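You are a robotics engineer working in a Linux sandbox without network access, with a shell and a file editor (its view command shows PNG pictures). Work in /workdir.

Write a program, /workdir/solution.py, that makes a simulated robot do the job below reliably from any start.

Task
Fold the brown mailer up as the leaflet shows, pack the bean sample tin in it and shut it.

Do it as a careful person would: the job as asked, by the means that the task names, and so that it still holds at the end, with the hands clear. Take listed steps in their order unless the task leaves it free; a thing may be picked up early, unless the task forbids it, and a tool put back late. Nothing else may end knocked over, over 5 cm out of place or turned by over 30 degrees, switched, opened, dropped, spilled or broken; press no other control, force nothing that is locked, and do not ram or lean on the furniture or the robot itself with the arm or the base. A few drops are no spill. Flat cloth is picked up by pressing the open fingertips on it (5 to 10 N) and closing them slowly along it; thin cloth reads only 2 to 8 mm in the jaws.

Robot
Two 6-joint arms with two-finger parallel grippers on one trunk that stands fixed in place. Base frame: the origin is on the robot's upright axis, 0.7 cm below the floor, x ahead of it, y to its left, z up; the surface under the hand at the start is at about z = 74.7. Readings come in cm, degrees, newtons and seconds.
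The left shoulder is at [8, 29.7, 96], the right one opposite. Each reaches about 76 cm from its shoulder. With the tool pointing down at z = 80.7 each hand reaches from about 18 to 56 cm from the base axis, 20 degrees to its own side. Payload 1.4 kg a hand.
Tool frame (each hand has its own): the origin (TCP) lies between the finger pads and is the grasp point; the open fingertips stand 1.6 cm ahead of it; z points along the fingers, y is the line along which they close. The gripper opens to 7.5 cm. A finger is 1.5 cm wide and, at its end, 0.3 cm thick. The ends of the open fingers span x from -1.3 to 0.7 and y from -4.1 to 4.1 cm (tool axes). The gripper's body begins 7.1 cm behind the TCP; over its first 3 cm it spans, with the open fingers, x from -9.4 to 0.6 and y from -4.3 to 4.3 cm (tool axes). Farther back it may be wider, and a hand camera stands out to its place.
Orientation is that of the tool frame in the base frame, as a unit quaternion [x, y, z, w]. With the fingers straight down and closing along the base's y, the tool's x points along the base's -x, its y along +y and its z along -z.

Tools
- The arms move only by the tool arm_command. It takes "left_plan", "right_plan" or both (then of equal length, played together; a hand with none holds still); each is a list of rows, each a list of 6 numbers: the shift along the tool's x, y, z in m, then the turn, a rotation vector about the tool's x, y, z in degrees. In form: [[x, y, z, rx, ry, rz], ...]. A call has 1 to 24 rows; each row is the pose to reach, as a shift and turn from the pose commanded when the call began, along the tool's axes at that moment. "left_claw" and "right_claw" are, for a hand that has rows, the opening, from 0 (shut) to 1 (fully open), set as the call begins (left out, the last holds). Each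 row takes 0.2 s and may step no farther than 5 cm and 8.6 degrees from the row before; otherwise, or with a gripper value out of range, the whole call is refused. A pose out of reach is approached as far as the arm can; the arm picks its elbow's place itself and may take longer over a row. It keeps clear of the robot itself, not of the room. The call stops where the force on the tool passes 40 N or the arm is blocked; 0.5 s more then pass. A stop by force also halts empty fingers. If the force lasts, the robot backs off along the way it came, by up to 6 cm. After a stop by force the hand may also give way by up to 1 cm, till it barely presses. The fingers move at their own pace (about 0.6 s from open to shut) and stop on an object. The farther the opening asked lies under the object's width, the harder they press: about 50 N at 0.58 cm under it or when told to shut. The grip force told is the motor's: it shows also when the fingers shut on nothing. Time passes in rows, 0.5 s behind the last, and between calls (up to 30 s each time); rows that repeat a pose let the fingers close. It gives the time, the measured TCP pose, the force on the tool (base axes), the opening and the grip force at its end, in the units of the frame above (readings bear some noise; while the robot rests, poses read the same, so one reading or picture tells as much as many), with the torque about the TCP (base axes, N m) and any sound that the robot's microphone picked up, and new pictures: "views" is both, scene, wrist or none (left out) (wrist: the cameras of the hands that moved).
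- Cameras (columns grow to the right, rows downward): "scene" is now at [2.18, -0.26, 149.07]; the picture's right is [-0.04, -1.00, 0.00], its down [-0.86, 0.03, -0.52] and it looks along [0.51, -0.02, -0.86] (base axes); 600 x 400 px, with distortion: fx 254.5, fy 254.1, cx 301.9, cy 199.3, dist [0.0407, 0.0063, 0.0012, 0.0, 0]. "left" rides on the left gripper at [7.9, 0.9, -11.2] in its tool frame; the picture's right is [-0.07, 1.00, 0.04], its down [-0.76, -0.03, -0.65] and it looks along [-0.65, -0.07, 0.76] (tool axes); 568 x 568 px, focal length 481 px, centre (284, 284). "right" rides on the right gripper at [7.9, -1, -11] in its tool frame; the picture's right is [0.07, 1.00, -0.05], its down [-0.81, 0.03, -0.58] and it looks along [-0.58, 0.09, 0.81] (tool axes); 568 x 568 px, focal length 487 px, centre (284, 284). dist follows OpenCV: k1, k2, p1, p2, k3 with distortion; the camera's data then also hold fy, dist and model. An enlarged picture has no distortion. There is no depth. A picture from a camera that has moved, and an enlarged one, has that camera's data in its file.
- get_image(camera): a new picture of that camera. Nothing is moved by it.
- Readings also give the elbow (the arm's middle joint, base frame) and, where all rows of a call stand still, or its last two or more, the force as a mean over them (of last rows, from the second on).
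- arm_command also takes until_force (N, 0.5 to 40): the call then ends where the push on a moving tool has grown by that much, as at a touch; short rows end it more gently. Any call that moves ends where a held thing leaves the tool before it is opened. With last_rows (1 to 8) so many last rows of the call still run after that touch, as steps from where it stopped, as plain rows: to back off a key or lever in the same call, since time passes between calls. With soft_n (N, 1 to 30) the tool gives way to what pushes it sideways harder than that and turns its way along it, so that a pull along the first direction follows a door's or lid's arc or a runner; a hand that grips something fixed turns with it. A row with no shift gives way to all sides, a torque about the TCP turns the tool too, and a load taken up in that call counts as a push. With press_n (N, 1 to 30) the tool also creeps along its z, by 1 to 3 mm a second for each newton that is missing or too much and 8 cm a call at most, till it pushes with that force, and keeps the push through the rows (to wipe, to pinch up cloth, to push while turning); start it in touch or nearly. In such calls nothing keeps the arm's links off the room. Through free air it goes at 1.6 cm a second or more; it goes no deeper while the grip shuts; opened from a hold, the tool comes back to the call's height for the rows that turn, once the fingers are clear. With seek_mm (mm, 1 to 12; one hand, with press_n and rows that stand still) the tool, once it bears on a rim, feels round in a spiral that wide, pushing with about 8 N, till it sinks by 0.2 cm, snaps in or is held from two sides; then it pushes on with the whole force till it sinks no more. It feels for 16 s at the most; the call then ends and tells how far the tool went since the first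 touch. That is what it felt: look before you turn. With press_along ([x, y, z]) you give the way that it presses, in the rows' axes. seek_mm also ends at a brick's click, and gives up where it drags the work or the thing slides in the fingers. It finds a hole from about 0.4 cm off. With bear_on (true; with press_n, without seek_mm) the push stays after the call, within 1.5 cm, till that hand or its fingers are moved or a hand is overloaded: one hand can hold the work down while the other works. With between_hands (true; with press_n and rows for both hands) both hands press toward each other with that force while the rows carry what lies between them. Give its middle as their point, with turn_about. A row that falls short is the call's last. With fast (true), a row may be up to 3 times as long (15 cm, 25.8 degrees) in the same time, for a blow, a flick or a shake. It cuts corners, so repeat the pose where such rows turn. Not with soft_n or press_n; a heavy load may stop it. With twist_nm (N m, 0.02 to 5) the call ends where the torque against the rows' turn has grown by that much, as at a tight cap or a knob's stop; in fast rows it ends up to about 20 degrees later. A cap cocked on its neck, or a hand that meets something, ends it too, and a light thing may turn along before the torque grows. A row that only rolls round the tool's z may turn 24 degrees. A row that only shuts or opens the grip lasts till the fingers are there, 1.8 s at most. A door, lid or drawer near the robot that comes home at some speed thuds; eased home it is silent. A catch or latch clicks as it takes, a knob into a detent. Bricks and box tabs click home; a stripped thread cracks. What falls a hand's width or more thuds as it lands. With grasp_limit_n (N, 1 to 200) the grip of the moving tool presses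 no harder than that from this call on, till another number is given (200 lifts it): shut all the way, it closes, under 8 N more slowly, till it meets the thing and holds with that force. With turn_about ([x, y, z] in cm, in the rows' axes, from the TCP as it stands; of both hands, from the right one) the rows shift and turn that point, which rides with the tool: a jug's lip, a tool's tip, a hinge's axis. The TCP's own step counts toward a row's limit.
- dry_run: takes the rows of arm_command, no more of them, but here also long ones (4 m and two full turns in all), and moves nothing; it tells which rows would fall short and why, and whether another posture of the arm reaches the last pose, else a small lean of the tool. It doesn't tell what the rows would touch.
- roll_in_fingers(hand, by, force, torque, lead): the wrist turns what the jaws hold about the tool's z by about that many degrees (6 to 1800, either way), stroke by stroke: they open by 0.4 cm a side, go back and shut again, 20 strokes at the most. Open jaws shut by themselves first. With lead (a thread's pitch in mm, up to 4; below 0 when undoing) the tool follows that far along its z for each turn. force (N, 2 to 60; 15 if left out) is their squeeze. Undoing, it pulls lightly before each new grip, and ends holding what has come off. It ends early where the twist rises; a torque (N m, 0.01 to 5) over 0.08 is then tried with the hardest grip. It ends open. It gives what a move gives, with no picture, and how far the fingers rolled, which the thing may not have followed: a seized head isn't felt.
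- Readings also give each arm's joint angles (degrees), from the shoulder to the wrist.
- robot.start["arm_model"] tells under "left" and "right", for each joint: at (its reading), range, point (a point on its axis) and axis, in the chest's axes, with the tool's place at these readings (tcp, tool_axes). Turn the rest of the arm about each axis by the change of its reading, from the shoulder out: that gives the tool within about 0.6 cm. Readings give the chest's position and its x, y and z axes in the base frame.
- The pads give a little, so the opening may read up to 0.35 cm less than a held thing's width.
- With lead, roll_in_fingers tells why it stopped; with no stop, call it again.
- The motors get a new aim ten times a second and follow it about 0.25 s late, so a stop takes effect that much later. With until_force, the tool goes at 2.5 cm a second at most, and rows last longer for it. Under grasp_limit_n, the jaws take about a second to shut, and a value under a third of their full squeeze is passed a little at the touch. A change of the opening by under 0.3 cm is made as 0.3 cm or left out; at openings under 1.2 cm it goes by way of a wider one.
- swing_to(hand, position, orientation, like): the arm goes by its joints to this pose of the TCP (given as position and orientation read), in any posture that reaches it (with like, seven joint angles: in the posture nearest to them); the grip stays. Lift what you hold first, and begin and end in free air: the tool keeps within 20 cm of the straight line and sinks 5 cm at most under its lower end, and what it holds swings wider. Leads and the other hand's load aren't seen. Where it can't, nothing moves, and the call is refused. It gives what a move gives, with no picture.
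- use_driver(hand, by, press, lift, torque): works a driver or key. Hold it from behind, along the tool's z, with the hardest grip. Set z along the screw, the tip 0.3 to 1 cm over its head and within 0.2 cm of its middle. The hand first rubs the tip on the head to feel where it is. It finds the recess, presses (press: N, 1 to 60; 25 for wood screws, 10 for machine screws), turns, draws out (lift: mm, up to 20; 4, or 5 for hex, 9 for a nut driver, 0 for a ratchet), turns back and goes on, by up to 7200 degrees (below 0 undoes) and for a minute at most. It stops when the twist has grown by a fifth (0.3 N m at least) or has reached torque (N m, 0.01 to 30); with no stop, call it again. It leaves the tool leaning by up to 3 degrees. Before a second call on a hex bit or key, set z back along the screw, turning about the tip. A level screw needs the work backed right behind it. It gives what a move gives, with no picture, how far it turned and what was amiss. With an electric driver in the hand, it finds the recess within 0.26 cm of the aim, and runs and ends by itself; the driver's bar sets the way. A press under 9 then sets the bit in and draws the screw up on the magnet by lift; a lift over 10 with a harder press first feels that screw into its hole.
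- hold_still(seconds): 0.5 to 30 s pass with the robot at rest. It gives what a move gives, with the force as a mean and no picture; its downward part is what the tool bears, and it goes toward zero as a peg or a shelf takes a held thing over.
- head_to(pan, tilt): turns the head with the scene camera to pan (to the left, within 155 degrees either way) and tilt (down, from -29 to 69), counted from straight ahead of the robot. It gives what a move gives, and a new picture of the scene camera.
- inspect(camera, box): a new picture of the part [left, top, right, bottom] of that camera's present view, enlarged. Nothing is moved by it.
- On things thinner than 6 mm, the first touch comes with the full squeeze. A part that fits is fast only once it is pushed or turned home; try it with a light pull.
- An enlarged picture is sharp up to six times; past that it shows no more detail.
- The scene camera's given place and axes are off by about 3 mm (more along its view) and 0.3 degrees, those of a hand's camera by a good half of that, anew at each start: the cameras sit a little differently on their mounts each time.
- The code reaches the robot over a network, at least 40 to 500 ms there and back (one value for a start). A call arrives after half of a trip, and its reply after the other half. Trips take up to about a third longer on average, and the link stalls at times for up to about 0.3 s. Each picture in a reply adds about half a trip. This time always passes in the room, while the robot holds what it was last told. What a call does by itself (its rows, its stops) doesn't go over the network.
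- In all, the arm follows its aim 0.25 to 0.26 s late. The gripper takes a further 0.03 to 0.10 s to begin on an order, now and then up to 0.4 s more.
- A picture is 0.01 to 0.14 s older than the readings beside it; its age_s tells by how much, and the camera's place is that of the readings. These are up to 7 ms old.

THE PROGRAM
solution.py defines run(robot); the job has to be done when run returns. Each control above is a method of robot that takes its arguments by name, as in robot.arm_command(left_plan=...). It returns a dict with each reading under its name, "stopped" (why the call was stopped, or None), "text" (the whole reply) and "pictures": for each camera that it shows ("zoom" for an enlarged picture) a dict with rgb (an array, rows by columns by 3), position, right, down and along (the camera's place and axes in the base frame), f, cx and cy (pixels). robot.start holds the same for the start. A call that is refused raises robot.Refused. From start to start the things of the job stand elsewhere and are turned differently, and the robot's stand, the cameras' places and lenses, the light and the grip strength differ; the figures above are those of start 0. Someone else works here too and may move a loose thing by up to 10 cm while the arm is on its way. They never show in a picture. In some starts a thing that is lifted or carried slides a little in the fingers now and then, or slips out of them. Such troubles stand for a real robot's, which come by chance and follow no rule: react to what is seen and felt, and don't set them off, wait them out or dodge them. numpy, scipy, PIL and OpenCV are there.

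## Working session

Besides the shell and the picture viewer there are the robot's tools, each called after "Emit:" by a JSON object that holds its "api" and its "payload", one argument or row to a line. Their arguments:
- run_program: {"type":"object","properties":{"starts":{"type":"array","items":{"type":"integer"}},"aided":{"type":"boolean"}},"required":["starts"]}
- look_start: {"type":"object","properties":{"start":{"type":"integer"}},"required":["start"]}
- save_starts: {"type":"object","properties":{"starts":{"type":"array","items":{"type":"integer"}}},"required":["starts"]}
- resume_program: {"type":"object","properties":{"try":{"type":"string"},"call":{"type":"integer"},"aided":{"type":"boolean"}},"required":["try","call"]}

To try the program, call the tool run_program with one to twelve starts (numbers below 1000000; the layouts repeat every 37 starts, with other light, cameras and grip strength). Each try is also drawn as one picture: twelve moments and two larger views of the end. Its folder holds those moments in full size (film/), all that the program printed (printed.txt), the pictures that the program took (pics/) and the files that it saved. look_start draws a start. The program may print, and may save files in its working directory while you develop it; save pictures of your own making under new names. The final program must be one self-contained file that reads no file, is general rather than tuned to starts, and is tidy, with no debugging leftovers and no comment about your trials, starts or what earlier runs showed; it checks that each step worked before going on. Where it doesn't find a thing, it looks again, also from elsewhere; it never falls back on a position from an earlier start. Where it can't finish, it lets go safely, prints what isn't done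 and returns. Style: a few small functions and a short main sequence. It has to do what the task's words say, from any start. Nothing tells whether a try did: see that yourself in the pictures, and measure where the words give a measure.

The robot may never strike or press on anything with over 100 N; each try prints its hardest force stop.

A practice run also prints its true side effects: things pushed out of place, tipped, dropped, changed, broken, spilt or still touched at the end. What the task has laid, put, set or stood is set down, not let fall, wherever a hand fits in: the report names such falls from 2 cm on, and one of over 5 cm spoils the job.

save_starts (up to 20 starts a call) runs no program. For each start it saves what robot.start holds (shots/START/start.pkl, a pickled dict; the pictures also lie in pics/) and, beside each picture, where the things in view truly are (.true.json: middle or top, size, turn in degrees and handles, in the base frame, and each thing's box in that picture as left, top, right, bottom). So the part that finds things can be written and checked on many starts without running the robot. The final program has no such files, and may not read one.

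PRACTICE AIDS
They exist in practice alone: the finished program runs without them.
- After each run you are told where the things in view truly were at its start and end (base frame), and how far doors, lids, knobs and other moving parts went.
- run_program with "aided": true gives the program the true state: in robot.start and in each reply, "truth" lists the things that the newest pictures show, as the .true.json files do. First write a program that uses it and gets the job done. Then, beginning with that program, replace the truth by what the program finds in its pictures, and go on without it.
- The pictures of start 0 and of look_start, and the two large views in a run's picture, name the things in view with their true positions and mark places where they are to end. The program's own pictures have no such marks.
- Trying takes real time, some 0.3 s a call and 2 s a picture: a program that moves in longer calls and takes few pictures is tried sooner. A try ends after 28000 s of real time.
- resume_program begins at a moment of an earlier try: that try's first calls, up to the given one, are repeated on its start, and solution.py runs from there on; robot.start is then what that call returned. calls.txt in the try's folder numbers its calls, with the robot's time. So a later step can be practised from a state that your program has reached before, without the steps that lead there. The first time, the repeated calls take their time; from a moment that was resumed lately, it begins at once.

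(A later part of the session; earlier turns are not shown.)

Emit:
{"api": "run_program", "payload": {
  "starts": [112,113,116,118,119,120,123,124,125,127,130,115],
  "aided": true
}}

```text
start 112: the program ran to its end; ended at 1954 s after 730 calls; force stops 1, the hardest at 43 N; side effects: roast tin was dropped, not set down; bean sample tin was let fall 11 cm into its place; picture: runs/118_start112/film.png
truly, at the start (base frame, cm): brown mailer middle [41.1, 19.9, 73.8], turned -22.0 degrees; bean sample tin middle [69.8, 0.4, 75.4], turned -65.0 degrees; brown mailer inside top [41.3, 20.3, 74.0], turned -22.0 degrees; brown mailer left wall top middle [25.0, 26.5, 73.8], turned to 0.0 degrees (shut 90.0, open 0.0); brown mailer left outer wall middle [28.2, 25.2, 73.8], turned to 0.0 degrees (shut 90.0, open 0.0); brown mailer left inner wall middle [21.8, 27.8, 73.8], turned to 0.0 degrees (shut 90.0, open 0.0); brown mailer left back ear middle [32.3, 34.0, 73.8], turned to 0.0 degrees (shut 90.0, open 0.0); brown mailer left front ear middle [25.0, 16.1, 73.8], turned to -0.0 degrees (shut 90.0, open 0.0); brown mailer left lid wing middle [37.4, 42.6, 73.8], turned to 0.0 degrees (shut 90.0, open 0.0); brown mailer back wall middle [44.9, 29.0, 73.8], turned to -0.0 degrees (shut 90.0, open 0.0); brown mailer front wall middle [37.4, 10.8, 73.8], turned to 0.0 degrees (shut 90.0, open 0.0); brown mailer lid middle [48.5, 37.9, 73.8], turned to -0.0 degrees (shut 90.0, open 0.0); brown mailer right outer wall middle [54.1, 14.6, 73.8], turned to 0.0 degrees (shut 90.0, open 0.0); brown mailer right back ear middle [57.3, 23.7, 73.8], turned to 0.0 degrees (shut 90.0, open 0.0); brown mailer tuck flap middle [52.0, 46.5, 73.8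], turned to -0.0 degrees (shut 90.0, open 0.0); brown mailer right front ear middle [49.9, 5.8, 73.8], turned to -0.0 degrees (shut 90.0, open 0.0)
truly, at the end (base frame, cm): brown mailer middle [48.4, 20.6, 80.5], turned -110.0 degrees; bean sample tin middle [36.1, 12.8, 75.4], turned -111.0 degrees; brown mailer inside top [48.6, 20.6, 80.1], turned -110.0 degrees
truly, parts that move: brown mailer left wall top turns from 90 (shut) to 0 (open) degrees: 0 at the start, -0.3 to 104.9 on the way, 92 at the end; brown mailer left outer wall turns from 90 (shut) to 0 (open) degrees: 0 at the start, 0 to 90.5 on the way, 89.6 at the end; brown mailer left inner wall turns from 90 (shut) to 0 (open) degrees: 0 at the start, 0 to 105.2 on the way, 87.4 at the end; brown mailer left back ear turns from 90 (shut) to 0 (open) degrees: 0 at the start, -5.5 to 172 on the way, 89.6 at the end; brown mailer left front ear turns from 90 (shut) to 0 (open) degrees: -0 at the start, -0 to 167.1 on the way, 89.6 at the end; brown mailer left lid wing turns from 90 (shut) to 0 (open) degrees: 0 at the start, -0.3 to 1.1 on the way, -0.3 at the end; brown mailer back wall turns from 90 (shut) to 0 (open) degrees: -0 at the start, -0 to 138.7 on the way, 91.1 at the end; brown mailer front wall turns from 90 (shut) to 0 (open) degrees: 0 at the start, 0 to 92 on the way, 91.1 at the end
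EXC Failed('the tin was not found') [('main', 2135), ('pack', 1989), ('ensure', 1866), ('check', 1987), ('find_tin', 904)]
END 2557s

start 113: the program ran to its end; ended at 2072 s after 757 calls; force stops 0; side effects: none; picture: runs/118_start113/film.png
truly, at the start (base frame, cm): brown mailer middle [27.5, 22.9, 74.1], turned -75.0 degrees; bean sample tin middle [63.4, 22.1, 75.6], turned 79.0 degrees; brown mailer inside top [27.9, 23.0, 74.2], turned -75.0 degrees; brown mailer right inner wall middle [33.0, 2.7, 74.1], turned to 0.0 degrees (shut 90.0, open 0.0); brown mailer right wall top middle [32.1, 6.0, 74.1], turned to 0.0 degrees (shut 90.0, open 0.0); brown mailer right front ear middle [21.7, 7.4, 74.1], turned to -0.0 degrees (shut 90.0, open 0.0); brown mailer right outer wall middle [31.2, 9.4, 74.1], turned to 0.0 degrees (shut 90.0, open 0.0); brown mailer left wall top middle [22.9, 39.8, 74.1], turned to 0.0 degrees (shut 90.0, open 0.0); brown mailer left inner wall middle [22.1, 43.1, 74.1], turned to 0.0 degrees (shut 90.0, open 0.0); brown mailer left outer wall middle [23.9, 36.4, 74.1], turned to 0.0 degrees (shut 90.0, open 0.0); brown mailer left back ear middle [33.3, 38.5, 74.1], turned to 0.0 degrees (shut 90.0, open 0.0); brown mailer right back ear middle [40.4, 12.4, 74.1], turned to 0.0 degrees (shut 90.0, open 0.0); brown mailer left lid wing middle [43.3, 39.7, 74.1], turned to 0.0 degrees (shut 90.0, open 0.0); brown mailer back wall middle [37.0, 25.5, 74.1], turned to -0.0 degrees (shut 90.0, open 0.0); brown mailer front wall middle [18.1, 20.3, 74.1], turned to 0.0 degrees (shut 90.0, open 0.0); leaflet middle [43.8, 64.9, 87.2], turned -28.0 degrees
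truly, at the end (base frame, cm): brown mailer middle [42.3, 10.8, 74.1], turned -90.0 degrees; bean sample tin middle [41.8, 11.6, 75.9], turned 90.0 degrees; leaflet middle [43.8, 64.9, 87.2], turned -28.0 degrees
truly, parts that move: brown mailer right inner wall turns from 90 (shut) to 0 (open) degrees: 0 at the start, -0.1 to 108.1 on the way, 87.9 at the end; brown mailer right wall top turns from 90 (shut) to 0 (open) degrees: 0 at the start, -0.1 to 101.1 on the way, 91.4 at the end; brown mailer right front ear turns from 90 (shut) to 0 (open) degrees: -0 at the start, -0 to 161.9 on the way, 89.6 at the end; brown mailer right outer wall turns from 90 (shut) to 0 (open) degrees: 0 at the start, 0 to 90.4 on the way, 89.6 at the end; brown mailer left wall top turns from 90 (shut) to 0 (open) degrees: 0 at the start, -0.1 to 101.7 on the way, 94.8 at the end; brown mailer left inner wall turns from 90 (shut) to 0 (open) degrees: 0 at the start, 0 to 108.5 on the way, 84.7 at the end; brown mailer left outer wall turns from 90 (shut) to 0 (open) degrees: 0 at the start, -0.1 to 90.5 on the way, 89.6 at the end; brown mailer left back ear turns from 90 (shut) to 0 (open) degrees: 0 at the start, -4.9 to 168.9 on the way, 89.6 at the end
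END 2718s

start 116: the program ran to its end; ended at 1955 s after 686 calls; force stops 0; side effects: none; picture: runs/118_start116/film.png
truly, at the start (base frame, cm): brown mailer middle [30.5, 7.9, 73.7], turned -46.0 degrees; bean sample tin middle [61.6, -13.5, 75.3], turned -175.0 degrees; brown mailer inside top [30.7, 8.2, 73.9], turned -46.0 degrees; brown mailer back wall middle [37.5, 14.7, 73.7], turned to -0.0 degrees (shut 90.0, open 0.0); brown mailer left outer wall middle [20.8, 18.0, 73.7], turned to 0.0 degrees (shut 90.0, open 0.0); brown mailer left back ear middle [28.1, 24.4, 73.7], turned to 0.0 degrees (shut 90.0, open 0.0); brown mailer left wall top middle [18.4, 20.6, 73.7], turned to 0.0 degrees (shut 90.0, open 0.0); brown mailer front wall middle [23.4, 1.2, 73.7], turned to 0.0 degrees (shut 90.0, open 0.0); brown mailer lid middle [44.5, 21.4, 73.7], turned to -0.0 degrees (shut 90.0, open 0.0); brown mailer left inner wall middle [16.0, 23.0, 73.7], turned to 0.0 degrees (shut 90.0, open 0.0); brown mailer left lid wing middle [36.3, 30.2, 73.7], turned to 0.0 degrees (shut 90.0, open 0.0); brown mailer right outer wall middle [40.1, -2.2, 73.7], turned to 0.0 degrees (shut 90.0, open 0.0); brown mailer right back ear middle [46.8, 4.9, 73.7], turned to 0.0 degrees (shut 90.0, open 0.0); brown mailer right wall top middle [42.5, -4.7, 73.7], turned to 0.0 degrees (shut 90.0, open 0.0); brown mailer right front ear middle [32.8, -8.5, 73.7], turned to -0.0 degrees (shut 90.0, open 0.0); brown mailer right lid wing middle [53.0, 12.8, 73.7], turned to 0.0 degrees (shut 90.0, open 0.0)
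truly, at the end (base frame, cm): brown mailer middle [42.7, 1.0, 73.7], turned -88.0 degrees
truly, parts that move: brown mailer back wall turns from 90 (shut) to 0 (open) degrees: -0 at the start, -0 to 138.7 on the way, 90.7 at the end; brown mailer left outer wall turns from 90 (shut) to 0 (open) degrees: 0 at the start, 0 to 90.5 on the way, 89.6 at the end; brown mailer left back ear turns from 90 (shut) to 0 (open) degrees: 0 at the start, -6.2 to 172 on the way, 89.6 at the end; brown mailer left wall top turns from 90 (shut) to 0 (open) degrees: 0 at the start, -0.3 to 105.5 on the way, 93 at the end; brown mailer front wall turns from 90 (shut) to 0 (open) degrees: 0 at the start, 0 to 92 on the way, 89.3 at the end; brown mailer lid turns from 90 (shut) to 0 (open) degrees: -0 at the start, -25.2 to 91.4 on the way, 91.3 at the end; brown mailer left inner wall turns from 90 (shut) to 0 (open) degrees: 0 at the start, 0 to 110.7 on the way, 86.4 at the end; brown mailer left lid wing turns from 90 (shut) to 0 (open) degrees: 0 at the start, 0 to 163.1 on the way, 91.5 at the end
END 2621s

start 118: the program ran to its end; ended at 1967 s after 720 calls; force stops 1, the hardest at 40 N; side effects: none; picture: runs/118_start118/film.png
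truly, at the start (base frame, cm): brown mailer middle [33.2, 15.5, 73.2], turned -83.0 degrees; bean sample tin middle [50.2, -12.4, 74.7], turned -62.0 degrees; brown mailer inside top [33.6, 15.5, 73.3], turned -83.0 degrees; brown mailer left outer wall middle [31.6, 29.4, 73.2], turned to 0.0 degrees (shut 90.0, open 0.0); brown mailer left wall top middle [31.1, 32.8, 73.2], turned to 0.0 degrees (shut 90.0, open 0.0); brown mailer left front ear middle [22.0, 27.7, 73.2], turned to -0.0 degrees (shut 90.0, open 0.0); brown mailer left back ear middle [41.2, 30.0, 73.2], turned to 0.0 degrees (shut 90.0, open 0.0); brown mailer front wall middle [23.5, 14.3, 73.2], turned to 0.0 degrees (shut 90.0, open 0.0); brown mailer left inner wall middle [30.7, 36.2, 73.2], turned to 0.0 degrees (shut 90.0, open 0.0); brown mailer back wall middle [43.0, 16.6, 73.2], turned to -0.0 degrees (shut 90.0, open 0.0); brown mailer left lid wing middle [51.2, 29.7, 73.2], turned to 0.0 degrees (shut 90.0, open 0.0); brown mailer lid middle [52.5, 17.8, 73.2], turned to -0.0 degrees (shut 90.0, open 0.0); brown mailer right outer wall middle [34.9, 1.6, 73.2], turned to 0.0 degrees (shut 90.0, open 0.0); brown mailer right front ear middle [25.2, 0.9, 73.2], turned to -0.0 degrees (shut 90.0, open 0.0); brown mailer right back ear middle [44.4, 3.2, 73.2], turned to 0.0 degrees (shut 90.0, open 0.0); brown mailer right wall top middle [35.3, -1.9, 73.2], turned to 0.0 degrees (shut 90.0, open 0.0)
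truly, at the end (base frame, cm): brown mailer middle [40.8, -2.7, 73.2], turned -91.0 degrees; bean sample tin middle [40.4, -1.9, 75.0], turned 90.0 degrees; brown mailer inside top [41.2, -2.7, 73.3], turned -91.0 degrees
truly, parts that move: brown mailer left outer wall turns from 90 (shut) to 0 (open) degrees: 0 at the start, -0.1 to 90.5 on the way, 89.6 at the end; brown mailer left wall top turns from 90 (shut) to 0 (open) degrees: 0 at the start, -0.3 to 104.2 on the way, 92.1 at the end; brown mailer left front ear turns from 90 (shut) to 0 (open) degrees: -0 at the start, -0 to 168.7 on the way, 89.6 at the end; brown mailer left back ear turns from 90 (shut) to 0 (open) degrees: 0 at the start, -5.5 to 170.1 on the way, 89.6 at the end; brown mailer front wall turns from 90 (shut) to 0 (open) degrees: 0 at the start, 0 to 92 on the way, 89.2 at the end; brown mailer left inner wall turns from 90 (shut) to 0 (open) degrees: 0 at the start, 0 to 111.2 on the way, 87.3 at the end; brown mailer back wall turns from 90 (shut) to 0 (open) degrees: -0 at the start, -0 to 139 on the way, 91.1 at the end; brown mailer left lid wing turns from 90 (shut) to 0 (open) degrees: 0 at the start, 0 to 162.1 on the way, 90.5 at the end
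END 2697s

start 119: the program ran to its end; ended at 1897 s after 744 calls; force stops 0; side effects: none; picture: runs/118_start119/film.png
truly, at the start (base frame, cm): brown mailer middle [32.1, 0.8, 74.8], turned -41.0 degrees; bean sample tin middle [55.7, -23.4, 76.3], turned -167.0 degrees; brown mailer inside top [32.3, 1.1, 74.9], turned -41.0 degrees; brown mailer left back ear middle [28.3, 17.0, 74.8], turned to 0.0 degrees (shut 90.0, open 0.0); brown mailer back wall middle [38.6, 8.2, 74.8], turned to -0.0 degrees (shut 90.0, open 0.0); brown mailer left outer wall middle [21.6, 10.1, 74.8], turned to 0.0 degrees (shut 90.0, open 0.0); brown mailer left wall top middle [18.9, 12.4, 74.8], turned to 0.0 degrees (shut 90.0, open 0.0); brown mailer left lid wing middle [36.0, 23.5, 74.8], turned to 0.0 degrees (shut 90.0, open 0.0); brown mailer lid middle [44.9, 15.4, 74.8], turned to -0.0 degrees (shut 90.0, open 0.0); brown mailer left inner wall middle [16.4, 14.6, 74.8], turned to 0.0 degrees (shut 90.0, open 0.0); brown mailer front wall middle [25.6, -6.5, 74.8], turned to 0.0 degrees (shut 90.0, open 0.0); brown mailer right back ear middle [48.6, -0.8, 74.8], turned to 0.0 degrees (shut 90.0, open 0.0); brown mailer right outer wall middle [42.6, -8.4, 74.8], turned to 0.0 degrees (shut 90.0, open 0.0); brown mailer tuck flap middle [51.1, 22.4, 74.8], turned to -0.0 degrees (shut 90.0, open 0.0); brown mailer right lid wing middle [54.1, 7.6, 74.8], turned to 0.0 degrees (shut 90.0, open 0.0); brown mailer right wall top middle [45.2, -10.7, 74.8], turned to 0.0 degrees (shut 90.0, open 0.0)
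truly, at the end (base frame, cm): brown mailer middle [41.0, -1.0, 74.8], turned -92.0 degrees
truly, parts that move: brown mailer left back ear turns from 90 (shut) to 0 (open) degrees: 0 at the start, -6.3 to 172 on the way, 89.6 at the end; brown mailer back wall turns from 90 (shut) to 0 (open) degrees: -0 at the start, -0 to 139.1 on the way, 90.8 at the end; brown mailer left outer wall turns from 90 (shut) to 0 (open) degrees: 0 at the start, 0 to 90.5 on the way, 89.6 at the end; brown mailer left wall top turns from 90 (shut) to 0 (open) degrees: 0 at the start, -0.3 to 100.2 on the way, 91.6 at the end; brown mailer left lid wing turns from 90 (shut) to 0 (open) degrees: 0 at the start, -0.3 to 167.1 on the way, 92 at the end; brown mailer lid turns from 90 (shut) to 0 (open) degrees: -0 at the start, -29.2 to 91.3 on the way, 91.2 at the end; brown mailer left inner wall turns from 90 (shut) to 0 (open) degrees: 0 at the start, 0 to 111 on the way, 87.8 at the end; brown mailer front wall turns from 90 (shut) to 0 (open) degrees: 0 at the start, 0 to 92 on the way, 89.4 at the end
END 2623s

start 120: the program ran to its end; ended at 1891 s after 734 calls; force stops 0; side effects: none; picture: runs/118_start120/film.png
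truly, at the start (base frame, cm): brown mailer middle [30.9, 15.1, 74.1], turned -64.0 degrees; bean sample tin middle [65.7, 2.9, 75.6], turned 35.0 degrees; brown mailer inside top [31.3, 15.3, 74.2], turned -64.0 degrees; brown mailer left back ear middle [33.7, 31.5, 74.1], turned to 0.0 degrees (shut 90.0, open 0.0); brown mailer left outer wall middle [24.8, 27.7, 74.1], turned to 0.0 degrees (shut 90.0, open 0.0); brown mailer left wall top middle [23.2, 30.8, 74.1], turned to 0.0 degrees (shut 90.0, open 0.0); brown mailer left lid wing middle [43.2, 34.5, 74.1], turned to 0.0 degrees (shut 90.0, open 0.0); brown mailer left inner wall middle [21.7, 33.9, 74.1], turned to 0.0 degrees (shut 90.0, open 0.0); brown mailer back wall middle [39.7, 19.4, 74.1], turned to -0.0 degrees (shut 90.0, open 0.0); brown mailer lid middle [48.4, 23.6, 74.1], turned to -0.0 degrees (shut 90.0, open 0.0); brown mailer front wall middle [22.1, 10.8, 74.1], turned to 0.0 degrees (shut 90.0, open 0.0); brown mailer tuck flap middle [56.7, 27.7, 74.1], turned to -0.0 degrees (shut 90.0, open 0.0); brown mailer right back ear middle [45.5, 7.2, 74.1], turned to 0.0 degrees (shut 90.0, open 0.0); brown mailer right lid wing middle [53.8, 12.9, 74.1], turned to 0.0 degrees (shut 90.0, open 0.0); brown mailer right outer wall middle [37.0, 2.5, 74.1], turned to 0.0 degrees (shut 90.0, open 0.0); brown mailer right wall top middle [38.6, -0.6, 74.1], turned to 0.0 degrees (shut 90.0, open 0.0)
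truly, at the end (base frame, cm): brown mailer middle [42.8, 2.1, 74.1], turned -89.0 degrees; bean sample tin middle [42.5, 2.9, 75.9], turned 90.0 degrees; brown mailer inside top [43.2, 2.1, 74.2], turned -89.0 degrees
truly, parts that move: brown mailer left back ear turns from 90 (shut) to 0 (open) degrees: 0 at the start, -6 to 170.8 on the way, 89.6 at the end; brown mailer left outer wall turns from 90 (shut) to 0 (open) degrees: 0 at the start, 0 to 90.5 on the way, 89.6 at the end; brown mailer left wall top turns from 90 (shut) to 0 (open) degrees: 0 at the start, -0.3 to 99.8 on the way, 94.9 at the end; brown mailer left lid wing turns from 90 (shut) to 0 (open) degrees: 0 at the start, 0 to 165.1 on the way, 91.5 at the end; brown mailer left inner wall turns from 90 (shut) to 0 (open) degrees: 0 at the start, 0 to 110.4 on the way, 85.4 at the end; brown mailer back wall turns from 90 (shut) to 0 (open) degrees: -0 at the start, -0 to 139 on the way, 91.2 at the end; brown mailer lid turns from 90 (shut) to 0 (open) degrees: -0 at the start, -28.5 to 90.9 on the way, 90.9 at the end; brown mailer front wall turns from 90 (shut) to 0 (open) degrees: 0 at the start, 0 to 92 on the way, 89.2 at the end
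END 2622s

start 123: the program ran to its end; ended at 1810 s after 723 calls; force stops 0; side effects: none; picture: runs/118_start123/film.png
truly, at the start (base frame, cm): brown mailer middle [44.6, 0.9, 74.8], turned -33.0 degrees; bean sample tin middle [73.0, -34.0, 76.3], turned -172.0 degrees; brown mailer inside top [44.9, 1.3, 74.9], turned -33.0 degrees; brown mailer left lid wing middle [45.4, 23.9, 74.8], turned to 0.0 degrees (shut 90.0, open 0.0); brown mailer left back ear middle [38.7, 16.4, 74.8], turned to 0.0 degrees (shut 90.0, open 0.0); brown mailer left inner wall middle [27.2, 12.5, 74.8], turned to 0.0 degrees (shut 90.0, open 0.0); brown mailer left wall top middle [30.1, 10.6, 74.8], turned to 0.0 degrees (shut 90.0, open 0.0); brown mailer left outer wall middle [33.0, 8.7, 74.8], turned to 0.0 degrees (shut 90.0, open 0.0)
truly, at the end (base frame, cm): brown mailer middle [40.7, 2.5, 74.8], turned -93.0 degrees
truly, parts that move: brown mailer left lid wing turns from 90 (shut) to 0 (open) degrees: 0 at the start, -12.3 to 162.7 on the way, 89.5 at the end; brown mailer left back ear turns from 90 (shut) to 0 (open) degrees: 0 at the start, -8 to 168.4 on the way, 89.6 at the end; brown mailer left inner wall turns from 90 (shut) to 0 (open) degrees: 0 at the start, 0 to 110.9 on the way, 88.7 at the end; brown mailer left wall top turns from 90 (shut) to 0 (open) degrees: 0 at the start, -0.3 to 102.6 on the way, 90.7 at the end; brown mailer left outer wall turns from 90 (shut) to 0 (open) degrees: 0 at the start, -0.1 to 90.4 on the way, 89.6 at the end; brown mailer lid turns from 90 (shut) to 0 (open) degrees: -0 at the start, -28.8 to 91.5 on the way, 91.4 at the end; brown mailer tuck flap turns from 90 (shut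) to 0 (open) degrees: -0 at the start, -0 to 114.5 on the way, 88.2 at the end; brown mailer back wall turns from 90 (shut) to 0 (open) degrees: -0 at the start, -0 to 137.5 on the way, 90.7 at the end
END 2622s

start 124: the program ran to its end; ended at 1743 s after 708 calls; force stops 0; side effects: none; picture: runs/118_start124/film.png
truly, at the start (base frame, cm): brown mailer middle [37.8, 7.5, 74.8], turned -59.0 degrees; bean sample tin middle [61.8, -21.2, 76.3], turned -91.0 degrees; brown mailer inside top [38.2, 7.7, 74.9], turned -59.0 degrees; brown mailer left outer wall middle [30.6, 19.5, 74.8], turned to 0.0 degrees (shut 90.0, open 0.0); brown mailer left front ear middle [22.6, 14.1, 74.8], turned to -0.0 degrees (shut 90.0, open 0.0); brown mailer front wall middle [29.4, 2.5, 74.8], turned to 0.0 degrees (shut 90.0, open 0.0); brown mailer left wall top middle [28.8, 22.5, 74.8], turned to 0.0 degrees (shut 90.0, open 0.0); brown mailer left back ear middle [39.1, 24.0, 74.8], turned to 0.0 degrees (shut 90.0, open 0.0); brown mailer back wall middle [46.2, 12.6, 74.8], turned to -0.0 degrees (shut 90.0, open 0.0); brown mailer left inner wall middle [27.0, 25.4, 74.8], turned to 0.0 degrees (shut 90.0, open 0.0); brown mailer right outer wall middle [45.1, -4.5, 74.8], turned to 0.0 degrees (shut 90.0, open 0.0); brown mailer right front ear middle [36.5, -9.0, 74.8], turned to -0.0 degrees (shut 90.0, open 0.0); brown mailer left lid wing middle [48.4, 28.0, 74.8], turned to 0.0 degrees (shut 90.0, open 0.0); brown mailer lid middle [54.5, 17.5, 74.8], turned to -0.0 degrees (shut 90.0, open 0.0); brown mailer right back ear middle [53.1, 1.0, 74.8], turned to 0.0 degrees (shut 90.0, open 0.0); brown mailer right wall top middle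 [46.9, -7.5, 74.8], turned to 0.0 degrees (shut 90.0, open 0.0)
truly, at the end (base frame, cm): brown mailer middle [42.7, -1.7, 74.8], turned -91.0 degrees; bean sample tin middle [42.1, -1.0, 76.6], turned 89.0 degrees; brown mailer inside top [43.1, -1.7, 74.9], turned -91.0 degrees
truly, parts that move: brown mailer left outer wall turns from 90 (shut) to 0 (open) degrees: 0 at the start, 0 to 90.5 on the way, 89.6 at the end; brown mailer left front ear turns from 90 (shut) to 0 (open) degrees: -0 at the start, -0 to 169.8 on the way, 89.6 at the end; brown mailer front wall turns from 90 (shut) to 0 (open) degrees: 0 at the start, 0 to 92 on the way, 89.4 at the end; brown mailer left wall top turns from 90 (shut) to 0 (open) degrees: 0 at the start, -0.3 to 102.4 on the way, 91.9 at the end; brown mailer left back ear turns from 90 (shut) to 0 (open) degrees: 0 at the start, -5.4 to 172 on the way, 89.6 at the end; brown mailer back wall turns from 90 (shut) to 0 (open) degrees: -0 at the start, -0 to 138.4 on the way, 91 at the end; brown mailer left inner wall turns from 90 (shut) to 0 (open) degrees: 0 at the start, 0 to 109.9 on the way, 87.4 at the end; brown mailer right outer wall turns from 90 (shut) to 0 (open) degrees: 0 at the start, 0 to 90.4 on the way, 89.6 at the end
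END 2465s

start 125: the program ran to its end; ended at 2023 s after 809 calls; force stops 1, the hardest at 40 N; side effects: none; picture: runs/118_start125/film.png
truly, at the start (base frame, cm): brown mailer middle [33.2, 5.3, 74.8], turned -52.0 degrees; bean sample tin middle [58.8, -2.2, 76.4], turned 129.0 degrees; brown mailer inside top [33.5, 5.5, 75.0], turned -52.0 degrees; brown mailer right front ear middle [33.7, -11.3, 74.8], turned to -0.0 degrees (shut 90.0, open 0.0); brown mailer right outer wall middle [41.7, -5.8, 74.8], turned to 0.0 degrees (shut 90.0, open 0.0); brown mailer front wall middle [25.4, -0.7, 74.8], turned to 0.0 degrees (shut 90.0, open 0.0); brown mailer right wall top middle [43.8, -8.6, 74.8], turned to 0.0 degrees (shut 90.0, open 0.0); brown mailer left back ear middle [32.6, 21.8, 74.8], turned to 0.0 degrees (shut 90.0, open 0.0); brown mailer right inner wall middle [45.9, -11.3, 74.8], turned to 0.0 degrees (shut 90.0, open 0.0); brown mailer left lid wing middle [41.3, 26.8, 74.8], turned to 0.0 degrees (shut 90.0, open 0.0); brown mailer left outer wall middle [24.6, 16.4, 74.8], turned to 0.0 degrees (shut 90.0, open 0.0); brown mailer left wall top middle [22.5, 19.1, 74.8], turned to 0.0 degrees (shut 90.0, open 0.0); brown mailer right back ear middle [49.0, 0.5, 74.8], turned to 0.0 degrees (shut 90.0, open 0.0); brown mailer left inner wall middle [20.4, 21.8, 74.8], turned to 0.0 degrees (shut 90.0, open 0.0); brown mailer back wall middle [40.9, 11.2, 74.8], turned to -0.0 degrees (shut 90.0, open 0.0); brown mailer lid middle [48.6, 17.1, 74.8], turned to -0.0 degrees (shut 90.0, open 0.0)
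truly, at the end (base frame, cm): brown mailer middle [42.4, 3.5, 74.8], turned -87.0 degrees
truly, parts that move: brown mailer right front ear turns from 90 (shut) to 0 (open) degrees: -0 at the start, -0.1 to 166 on the way, 89.6 at the end; brown mailer right outer wall turns from 90 (shut) to 0 (open) degrees: 0 at the start, 0 to 90.4 on the way, 89.6 at the end; brown mailer front wall turns from 90 (shut) to 0 (open) degrees: 0 at the start, 0 to 92 on the way, 89.4 at the end; brown mailer right wall top turns from 90 (shut) to 0 (open) degrees: 0 at the start, -0.5 to 102.7 on the way, 91.9 at the end; brown mailer left back ear turns from 90 (shut) to 0 (open) degrees: 0 at the start, -8.2 to 172 on the way, 89.6 at the end; brown mailer right inner wall turns from 90 (shut) to 0 (open) degrees: 0 at the start, -0.4 to 109.4 on the way, 87.5 at the end; brown mailer left lid wing turns from 90 (shut) to 0 (open) degrees: 0 at the start, -9.4 to 163.4 on the way, 89.8 at the end; brown mailer left outer wall turns from 90 (shut) to 0 (open) degrees: 0 at the start, 0 to 90.5 on the way, 89.6 at the end
END 2732s

start 127: the program ran to its end; ended at 243 s after 117 calls; force stops 0; side effects: none; picture: runs/118_start127/film.png
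truly, at the start (base frame, cm): brown mailer middle [29.7, 18.2, 73.3], turned -30.0 degrees; bean sample tin middle [66.8, 13.7, 74.8], turned 26.0 degrees; brown mailer inside top [29.9, 18.5, 73.4], turned -30.0 degrees; brown mailer back wall middle [34.6, 26.7, 73.3], turned to -0.0 degrees (shut 90.0, open 0.0); brown mailer left back ear middle [22.8, 33.3, 73.3], turned to 0.0 degrees (shut 90.0, open 0.0); brown mailer left outer wall middle [17.6, 25.1, 73.3], turned to 0.0 degrees (shut 90.0, open 0.0); brown mailer lid middle [39.4, 35.0, 73.3], turned to -0.0 degrees (shut 90.0, open 0.0); brown mailer left lid wing middle [29.0, 41.2, 73.3], turned to 0.0 degrees (shut 90.0, open 0.0); brown mailer front wall middle [24.8, 9.7, 73.3], turned to 0.0 degrees (shut 90.0, open 0.0); brown mailer right back ear middle [46.2, 19.8, 73.3], turned to 0.0 degrees (shut 90.0, open 0.0); brown mailer right outer wall middle [41.8, 11.2, 73.3], turned to 0.0 degrees (shut 90.0, open 0.0); brown mailer right lid wing middle [49.9, 29.1, 73.3], turned to 0.0 degrees (shut 90.0, open 0.0); brown mailer tuck flap middle [44.0, 43.1, 73.3], turned to -0.0 degrees (shut 90.0, open 0.0); brown mailer right wall top middle [44.9, 9.4, 73.3], turned to 0.0 degrees (shut 90.0, open 0.0); brown mailer right front ear middle [36.6, 3.0, 73.3], turned to -0.0 degrees (shut 90.0, open 0.0); brown mailer right inner wall middle [47.8, 7.7, 73.3], turned to 0.0 degrees (shut 90.0, open 0.0)
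truly, at the end (base frame, cm): brown mailer middle [29.7, 18.2, 73.3], turned -30.0 degrees; bean sample tin middle [73.0, -6.0, 74.8], turned 29.0 degrees; brown mailer inside top [29.9, 18.5, 73.4], turned -30.0 degrees; brown mailer lid middle [39.4, 35.0, 73.3], turned to -0.0 degrees (shut 90.0, open 0.0); brown mailer tuck flap middle [44.0, 43.1, 73.3], turned to -0.0 degrees (shut 90.0, open 0.0)
truly, parts that move: brown mailer back wall turns from 90 (shut) to 0 (open) degrees: -0 at the start, -0 to -0 on the way, -0 at the end; brown mailer left back ear turns from 90 (shut) to 0 (open) degrees: 0 at the start, 0 to 0 on the way, 0 at the end; brown mailer left outer wall turns from 90 (shut) to 0 (open) degrees: 0 at the start, 0 to 0 on the way, 0 at the end; brown mailer lid turns from 90 (shut) to 0 (open) degrees: -0 at the start, -0 to -0 on the way, -0 at the end; brown mailer left lid wing turns from 90 (shut) to 0 (open) degrees: 0 at the start, 0 to 0 on the way, 0 at the end; brown mailer front wall turns from 90 (shut) to 0 (open) degrees: 0 at the start, 0 to 0 on the way, 0 at the end; brown mailer right back ear turns from 90 (shut) to 0 (open) degrees: 0 at the start, 0 to 0 on the way, 0 at the end; brown mailer right outer wall turns from 90 (shut) to 0 (open) degrees: 0 at the start, 0 to 0 on the way, 0 at the end
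EXC Failed('could not slide the tin aside') [('main', 2135), ('make_room', 1912), ('clear_station', 1899), ('ensure', 1868)]
END 218s

start 130: the program ran to its end; ended at 1953 s after 771 calls; force stops 0; side effects: none; picture: runs/118_start130/film.png
truly, at the start (base frame, cm): brown mailer middle [32.3, 12.7, 73.9], turned -45.0 degrees; bean sample tin middle [65.0, 18.4, 75.4], turned 39.0 degrees; brown mailer inside top [32.6, 13.0, 74.0], turned -45.0 degrees; brown mailer right front ear middle [35.0, -3.7, 73.9], turned to -0.0 degrees (shut 90.0, open 0.0); brown mailer front wall middle [25.4, 5.8, 73.9], turned to 0.0 degrees (shut 90.0, open 0.0); brown mailer right outer wall middle [42.2, 2.8, 73.9], turned to 0.0 degrees (shut 90.0, open 0.0); brown mailer left back ear middle [29.6, 29.1, 73.9], turned to 0.0 degrees (shut 90.0, open 0.0); brown mailer right wall top middle [44.6, 0.3, 73.9], turned to 0.0 degrees (shut 90.0, open 0.0); brown mailer left outer wall middle [22.4, 22.6, 73.9], turned to 0.0 degrees (shut 90.0, open 0.0); brown mailer left wall top middle [20.0, 25.1, 73.9], turned to 0.0 degrees (shut 90.0, open 0.0); brown mailer right inner wall middle [47.1, -2.1, 73.9], turned to 0.0 degrees (shut 90.0, open 0.0); brown mailer left inner wall middle [17.5, 27.5, 73.9], turned to 0.0 degrees (shut 90.0, open 0.0); brown mailer left lid wing middle [37.7, 35.1, 73.9], turned to 0.0 degrees (shut 90.0, open 0.0); brown mailer back wall middle [39.2, 19.6, 73.9], turned to -0.0 degrees (shut 90.0, open 0.0); brown mailer lid middle [46.1, 26.4, 73.9], turned to -0.0 degrees (shut 90.0, open 0.0); brown mailer right back ear middle [48.7, 10.0, 73.9], turned to 0.0 degrees (shut 90.0, open 0.0)
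truly, at the end (base frame, cm): brown mailer middle [41.1, 1.2, 73.9], turned -90.0 degrees; bean sample tin middle [40.6, 1.8, 75.7], turned 89.0 degrees; brown mailer inside top [41.5, 1.1, 74.0], turned -90.0 degrees; leaflet middle [51.6, 54.8, 87.0], turned -39.0 degrees
truly, parts that move: brown mailer right front ear turns from 90 (shut) to 0 (open) degrees: -0 at the start, -0.1 to 164.6 on the way, 89.6 at the end; brown mailer front wall turns from 90 (shut) to 0 (open) degrees: 0 at the start, 0 to 92 on the way, 89.3 at the end; brown mailer right outer wall turns from 90 (shut) to 0 (open) degrees: 0 at the start, 0 to 90.4 on the way, 89.6 at the end; brown mailer left back ear turns from 90 (shut) to 0 (open) degrees: 0 at the start, -3.9 to 167.8 on the way, 89.6 at the end; brown mailer right wall top turns from 90 (shut) to 0 (open) degrees: 0 at the start, -0.4 to 101.1 on the way, 89.6 at the end; brown mailer left outer wall turns from 90 (shut) to 0 (open) degrees: 0 at the start, 0 to 90.5 on the way, 89.6 at the end; brown mailer left wall top turns from 90 (shut) to 0 (open) degrees: 0 at the start, -0.3 to 98.7 on the way, 92.6 at the end; brown mailer right inner wall turns from 90 (shut) to 0 (open) degrees: 0 at the start, -0.5 to 111 on the way, 89.7 at the end
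END 2624s

start 115: the program ran to its end; ended at 2022 s after 782 calls; force stops 1, the hardest at 45 N; side effects: none; picture: runs/118_start115/film.png
truly, at the start (base frame, cm): brown mailer middle [34.8, 10.8, 73.5], turned -18.0 degrees; bean sample tin middle [58.4, -18.2, 75.1], turned 92.0 degrees; brown mailer inside top [34.9, 11.2, 73.7], turned -18.0 degrees; brown mailer back wall middle [37.9, 20.1, 73.5], turned to -0.0 degrees (shut 90.0, open 0.0); brown mailer lid middle [40.9, 29.3, 73.5], turned to -0.0 degrees (shut 90.0, open 0.0); brown mailer right back ear middle [50.6, 15.7, 73.5], turned to 0.0 degrees (shut 90.0, open 0.0); brown mailer left back ear middle [25.0, 24.3, 73.5], turned to 0.0 degrees (shut 90.0, open 0.0); brown mailer right outer wall middle [48.0, 6.4, 73.5], turned to 0.0 degrees (shut 90.0, open 0.0); brown mailer right lid wing middle [52.4, 25.6, 73.5], turned to 0.0 degrees (shut 90.0, open 0.0); brown mailer left outer wall middle [21.5, 15.2, 73.5], turned to 0.0 degrees (shut 90.0, open 0.0); brown mailer front wall middle [31.7, 1.5, 73.5], turned to 0.0 degrees (shut 90.0, open 0.0); brown mailer left lid wing middle [29.5, 33.2, 73.5], turned to 0.0 degrees (shut 90.0, open 0.0); brown mailer right wall top middle [51.3, 5.3, 73.5], turned to 0.0 degrees (shut 90.0, open 0.0); brown mailer left wall top middle [18.2, 16.4, 73.5], turned to 0.0 degrees (shut 90.0, open 0.0); brown mailer right front ear middle [44.5, -2.6, 73.5], turned to -0.0 degrees (shut 90.0, open 0.0); brown mailer right inner wall middle [54.6, 4.2, 73.5], turned to 0.0 degrees (shut 90.0, open 0.0)
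truly, at the end (base frame, cm): brown mailer middle [40.9, 2.5, 73.5], turned -91.0 degrees
truly, parts that move: brown mailer back wall turns from 90 (shut) to 0 (open) degrees: -0 at the start, -0 to 134.9 on the way, 91 at the end; brown mailer lid turns from 90 (shut) to 0 (open) degrees: -0 at the start, -28.7 to 91 on the way, 91 at the end; brown mailer right back ear turns from 90 (shut) to 0 (open) degrees: 0 at the start, -1.1 to 165.7 on the way, 89.6 at the end; brown mailer left back ear turns from 90 (shut) to 0 (open) degrees: 0 at the start, -8.3 to 172 on the way, 89.6 at the end; brown mailer right outer wall turns from 90 (shut) to 0 (open) degrees: 0 at the start, 0 to 91 on the way, 89.6 at the end; brown mailer right lid wing turns from 90 (shut) to 0 (open) degrees: 0 at the start, 0 to 169.3 on the way, 94 at the end; brown mailer left outer wall turns from 90 (shut) to 0 (open) degrees: 0 at the start, 0 to 90.5 on the way, 89.6 at the end; brown mailer front wall turns from 90 (shut) to 0 (open) degrees: 0 at the start, 0 to 92 on the way, 89.3 at the end
END 2703s
```

```bash
cd /workdir && ./sm 118 | grep -v 'cycle.*clicks [24]$' | cut -c1-150; W=230 ./ft 118 112 'pack the tin' | head -30; W=200 ./ft 118 127 station | grep -v '^##'; for d in runs/118_*; do grep -o 'lid=[-0-9]*' $d/full.txt | tail -1; done | xargs
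```

```text
== start112
550 >> stopped in row 8 (left hand): the force on the tool passed its limit at 43 N (the readings are from after the stop)
611 >> stopped in row 7 (right hand): the held thing left the tool
611 Trying to pack the tin: the right hand was stopped on its way
642 Trying to pack the tin: the tin was not found
== start113
== start115
572 >> stopped in row 2 (left hand): the force on the tool passed its limit at 45 N (the readings are from after the stop)
698 LIMIT right [ 13.4 40.4 134.7 -87.7 27.1 -85. ]
748 >> stopped in row 5 (right hand): the held thing left the tool
== start116
52 Trying to slide the tin aside: the fingers did not land on what they were to slide
439 469 cycle 1.01 91.2 89.2 90.2 69.0 109.7 clicks 0
== start118
359 >> stopped in row 3 (right hand): the force on the tool passed its limit at 40 N (the readings are from after the stop)
359 Trying to hold the front: the right hand was stopped
== start119
474 507 cycle 1.01 91.2 89.9 90.2 69.1 109.7 clicks 0
== start120
== start123
633 LIMIT right [-11.6 -34.3 83.3 81.5 89.1 -29.1]
660 LIMIT right [ 13.5 35.6 138.4 -87.3 28.3 -87.8]
== start124
54 Trying to slide the tin aside: the fingers did not land on what they were to slide
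443 475 cycle 1.01 91.2 87.0 90.1 69.2 109.5 clicks 0
555 >> stopped in row 6 (right hand): the held thing left the tool
555 Trying to pack the tin: the tin slipped
674 >> stopped in row 3 (left hand): the held thing left the tool
== start125
301 >> stopped in row 5 (left hand): the force on the tool passed its limit at 40 N (the readings are from after the stop)
301 Trying to hold the front: the left hand was stopped
489 >> stopped in row 3 (right hand): the held thing left the tool
629 Trying to pack the tin: the tin is not where it was
645 Trying to pack the tin: the tin is not in the fingers
775 >> stopped in row 5 (right hand): the held thing left the tool
== start127
87 Trying to slide the tin aside: the right hand finds no free way
92 Trying to slide the tin aside: the right hand finds no free way
96 Trying to slide the tin aside: the right hand finds no free way
100 Trying to slide the tin aside: the right hand finds no free way
104 Trying to slide the tin aside: the right hand finds no free way
108 Trying to slide the tin aside: the right hand finds no free way
112 Trying to slide the tin aside: the right hand finds no free way
== start130
504 535 cycle 0.99 91.2 89.8 90.2 69.1 109.5 clicks 0
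709 LIMIT right [ 10.6 38.2 136.4 -88. 23.6 -86.2]
## 600 pack the tin 2315s
 slide right 0 [70.4 -18.5 73.8 121.4] [70.4 -18.5 77.2] [60.3 -14 77.2] [56 -12] [-.1 -.7 -.7] 1.0 2.3
 LOOK 19 moved [-.1 0 -0] 
## 611 pack the tin 2334s
 tin [61.2 -14.5 73.8 121] [61.1 -14.4 73.8 120.8]
 >> stopped in row 7 (right hand): the held thing left the tool; the commanded pose is now the measured one
Trying to pack the tin: the right hand was stopped on its way
 SWING left [.1 .3 0 .1 0 .1]
 SWING right [-.1 -.8 1.4 1.4 -.6 -1.1]
 LOOK 20 moved [.6 6.8 -13.3] lid=-9 
## 631 pack the tin 2370s
 slide right 0 [67.1 -11.6 73.8 127.5] [67.1 -11.6 77.2] [50 -8 77.2] [50 -8] [-.4 .6 -.7] 1.1 1.3
 LOOK 21 moved [-1.1 7 -20.9] 
## 642 pack the tin 2394s
 tin [52.3 -8.6 73.8 124.3] [52.2 -8.3 73.8 124]
 655 put 5.47 r tip [-6.8 3 12.6] err [-5.8 3 11] m14 MOVED [7.6 11 6.9 -23.4] tilt 90 front=90 lid=-2 
 LOOK 22 moved [8.4 7.8 -18] front=91 lid=-7 
 LOOK 23 moved [.8 5.3 -13] 
Trying to pack the tin: the tin was not found
 LOOK 24 moved [.8 5.3 -12.5] 
station [41 7 73.2 -90] blank [29.2 17.7 73.2 -29.6] tin [66.2 13.4 73.2 26.6] edge 60 14
 slide left 4.2 [66.2 13.4 73.2 26.6] [65.6 19.5 75.1] [67.8 7.5 75.1] [72 -18] [.2 -.5 -.9] .4 2.1
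 slide left 2.5 [68.7 3.9 73.2 10.5] [69.1 8.9 75.1] [70.3 1.2 75.1] [72 -18] [0 -.8 -.5] .5 2.1
 slide right 3.0 [70 -2.6 73.2 9.5] [67.7 3.6 75.1] [71 -2.6 75.1] [74 -10] [0 -.7 -.7] .7 10.0
 slide right 2.5 [72.4 -6.2 73.2 29.2] [73.7 1.8 75.1] [73.4 -7 75.1] [72 -16] [-.2 -.8 -.5] -.6 3.8
Trying to slide the tin aside: the right hand finds no free way
 slide right 2.5 [72.4 -6.2 73.2 29.2] [73.7 1.8 75.1] [73.4 -8.9 75.1] [72 -16] [-.2 -.8 -.5] -.6 3.8
Trying to slide the tin aside: the right hand finds no free way
 slide right 2.5 [72.4 -6.2 73.2 29.2] [73.8 1.8 75.1] [73.4 -7 75.1] [72 -16] [-.2 -.8 -.5] -.6 3.8
Trying to slide the tin aside: the right hand finds no free way
 slide right 2.5 [72.4 -6.2 73.2 29.2] [73.7 1.8 75.1] [73.4 -7 75.1] [72 -16] [-.2 -.8 -.5] -.6 3.8
Trying to slide the tin aside: the right hand finds no free way
 slide right 2.5 [72.4 -6.2 73.2 29.2] [73.7 1.8 75.1] [73.4 -8.9 75.1] [72 -16] [-.2 -.8 -.5] -.6 3.8
Trying to slide the tin aside: the right hand finds no free way
 slide right 2.5 [72.4 -6.2 73.2 29.2] [73.7 1.8 75.1] [73.4 -7 75.1] [72 -16] [-.2 -.8 -.5] -.6 3.8
Trying to slide the tin aside: the right hand finds no free way
 slide right 2.5 [72.4 -6.2 73.2 29.2] [73.7 1.8 75.1] [73.3 -8.9 75.1] [72 -16] [-.2 -.8 -.5] -.6 3.8
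Trying to slide the tin aside: the right hand finds no free way
lid=-7 lid=91 lid=89 lid=90 lid=89 lid=89 lid=88 lid=91 lid=89 lid=89 lid=89
```

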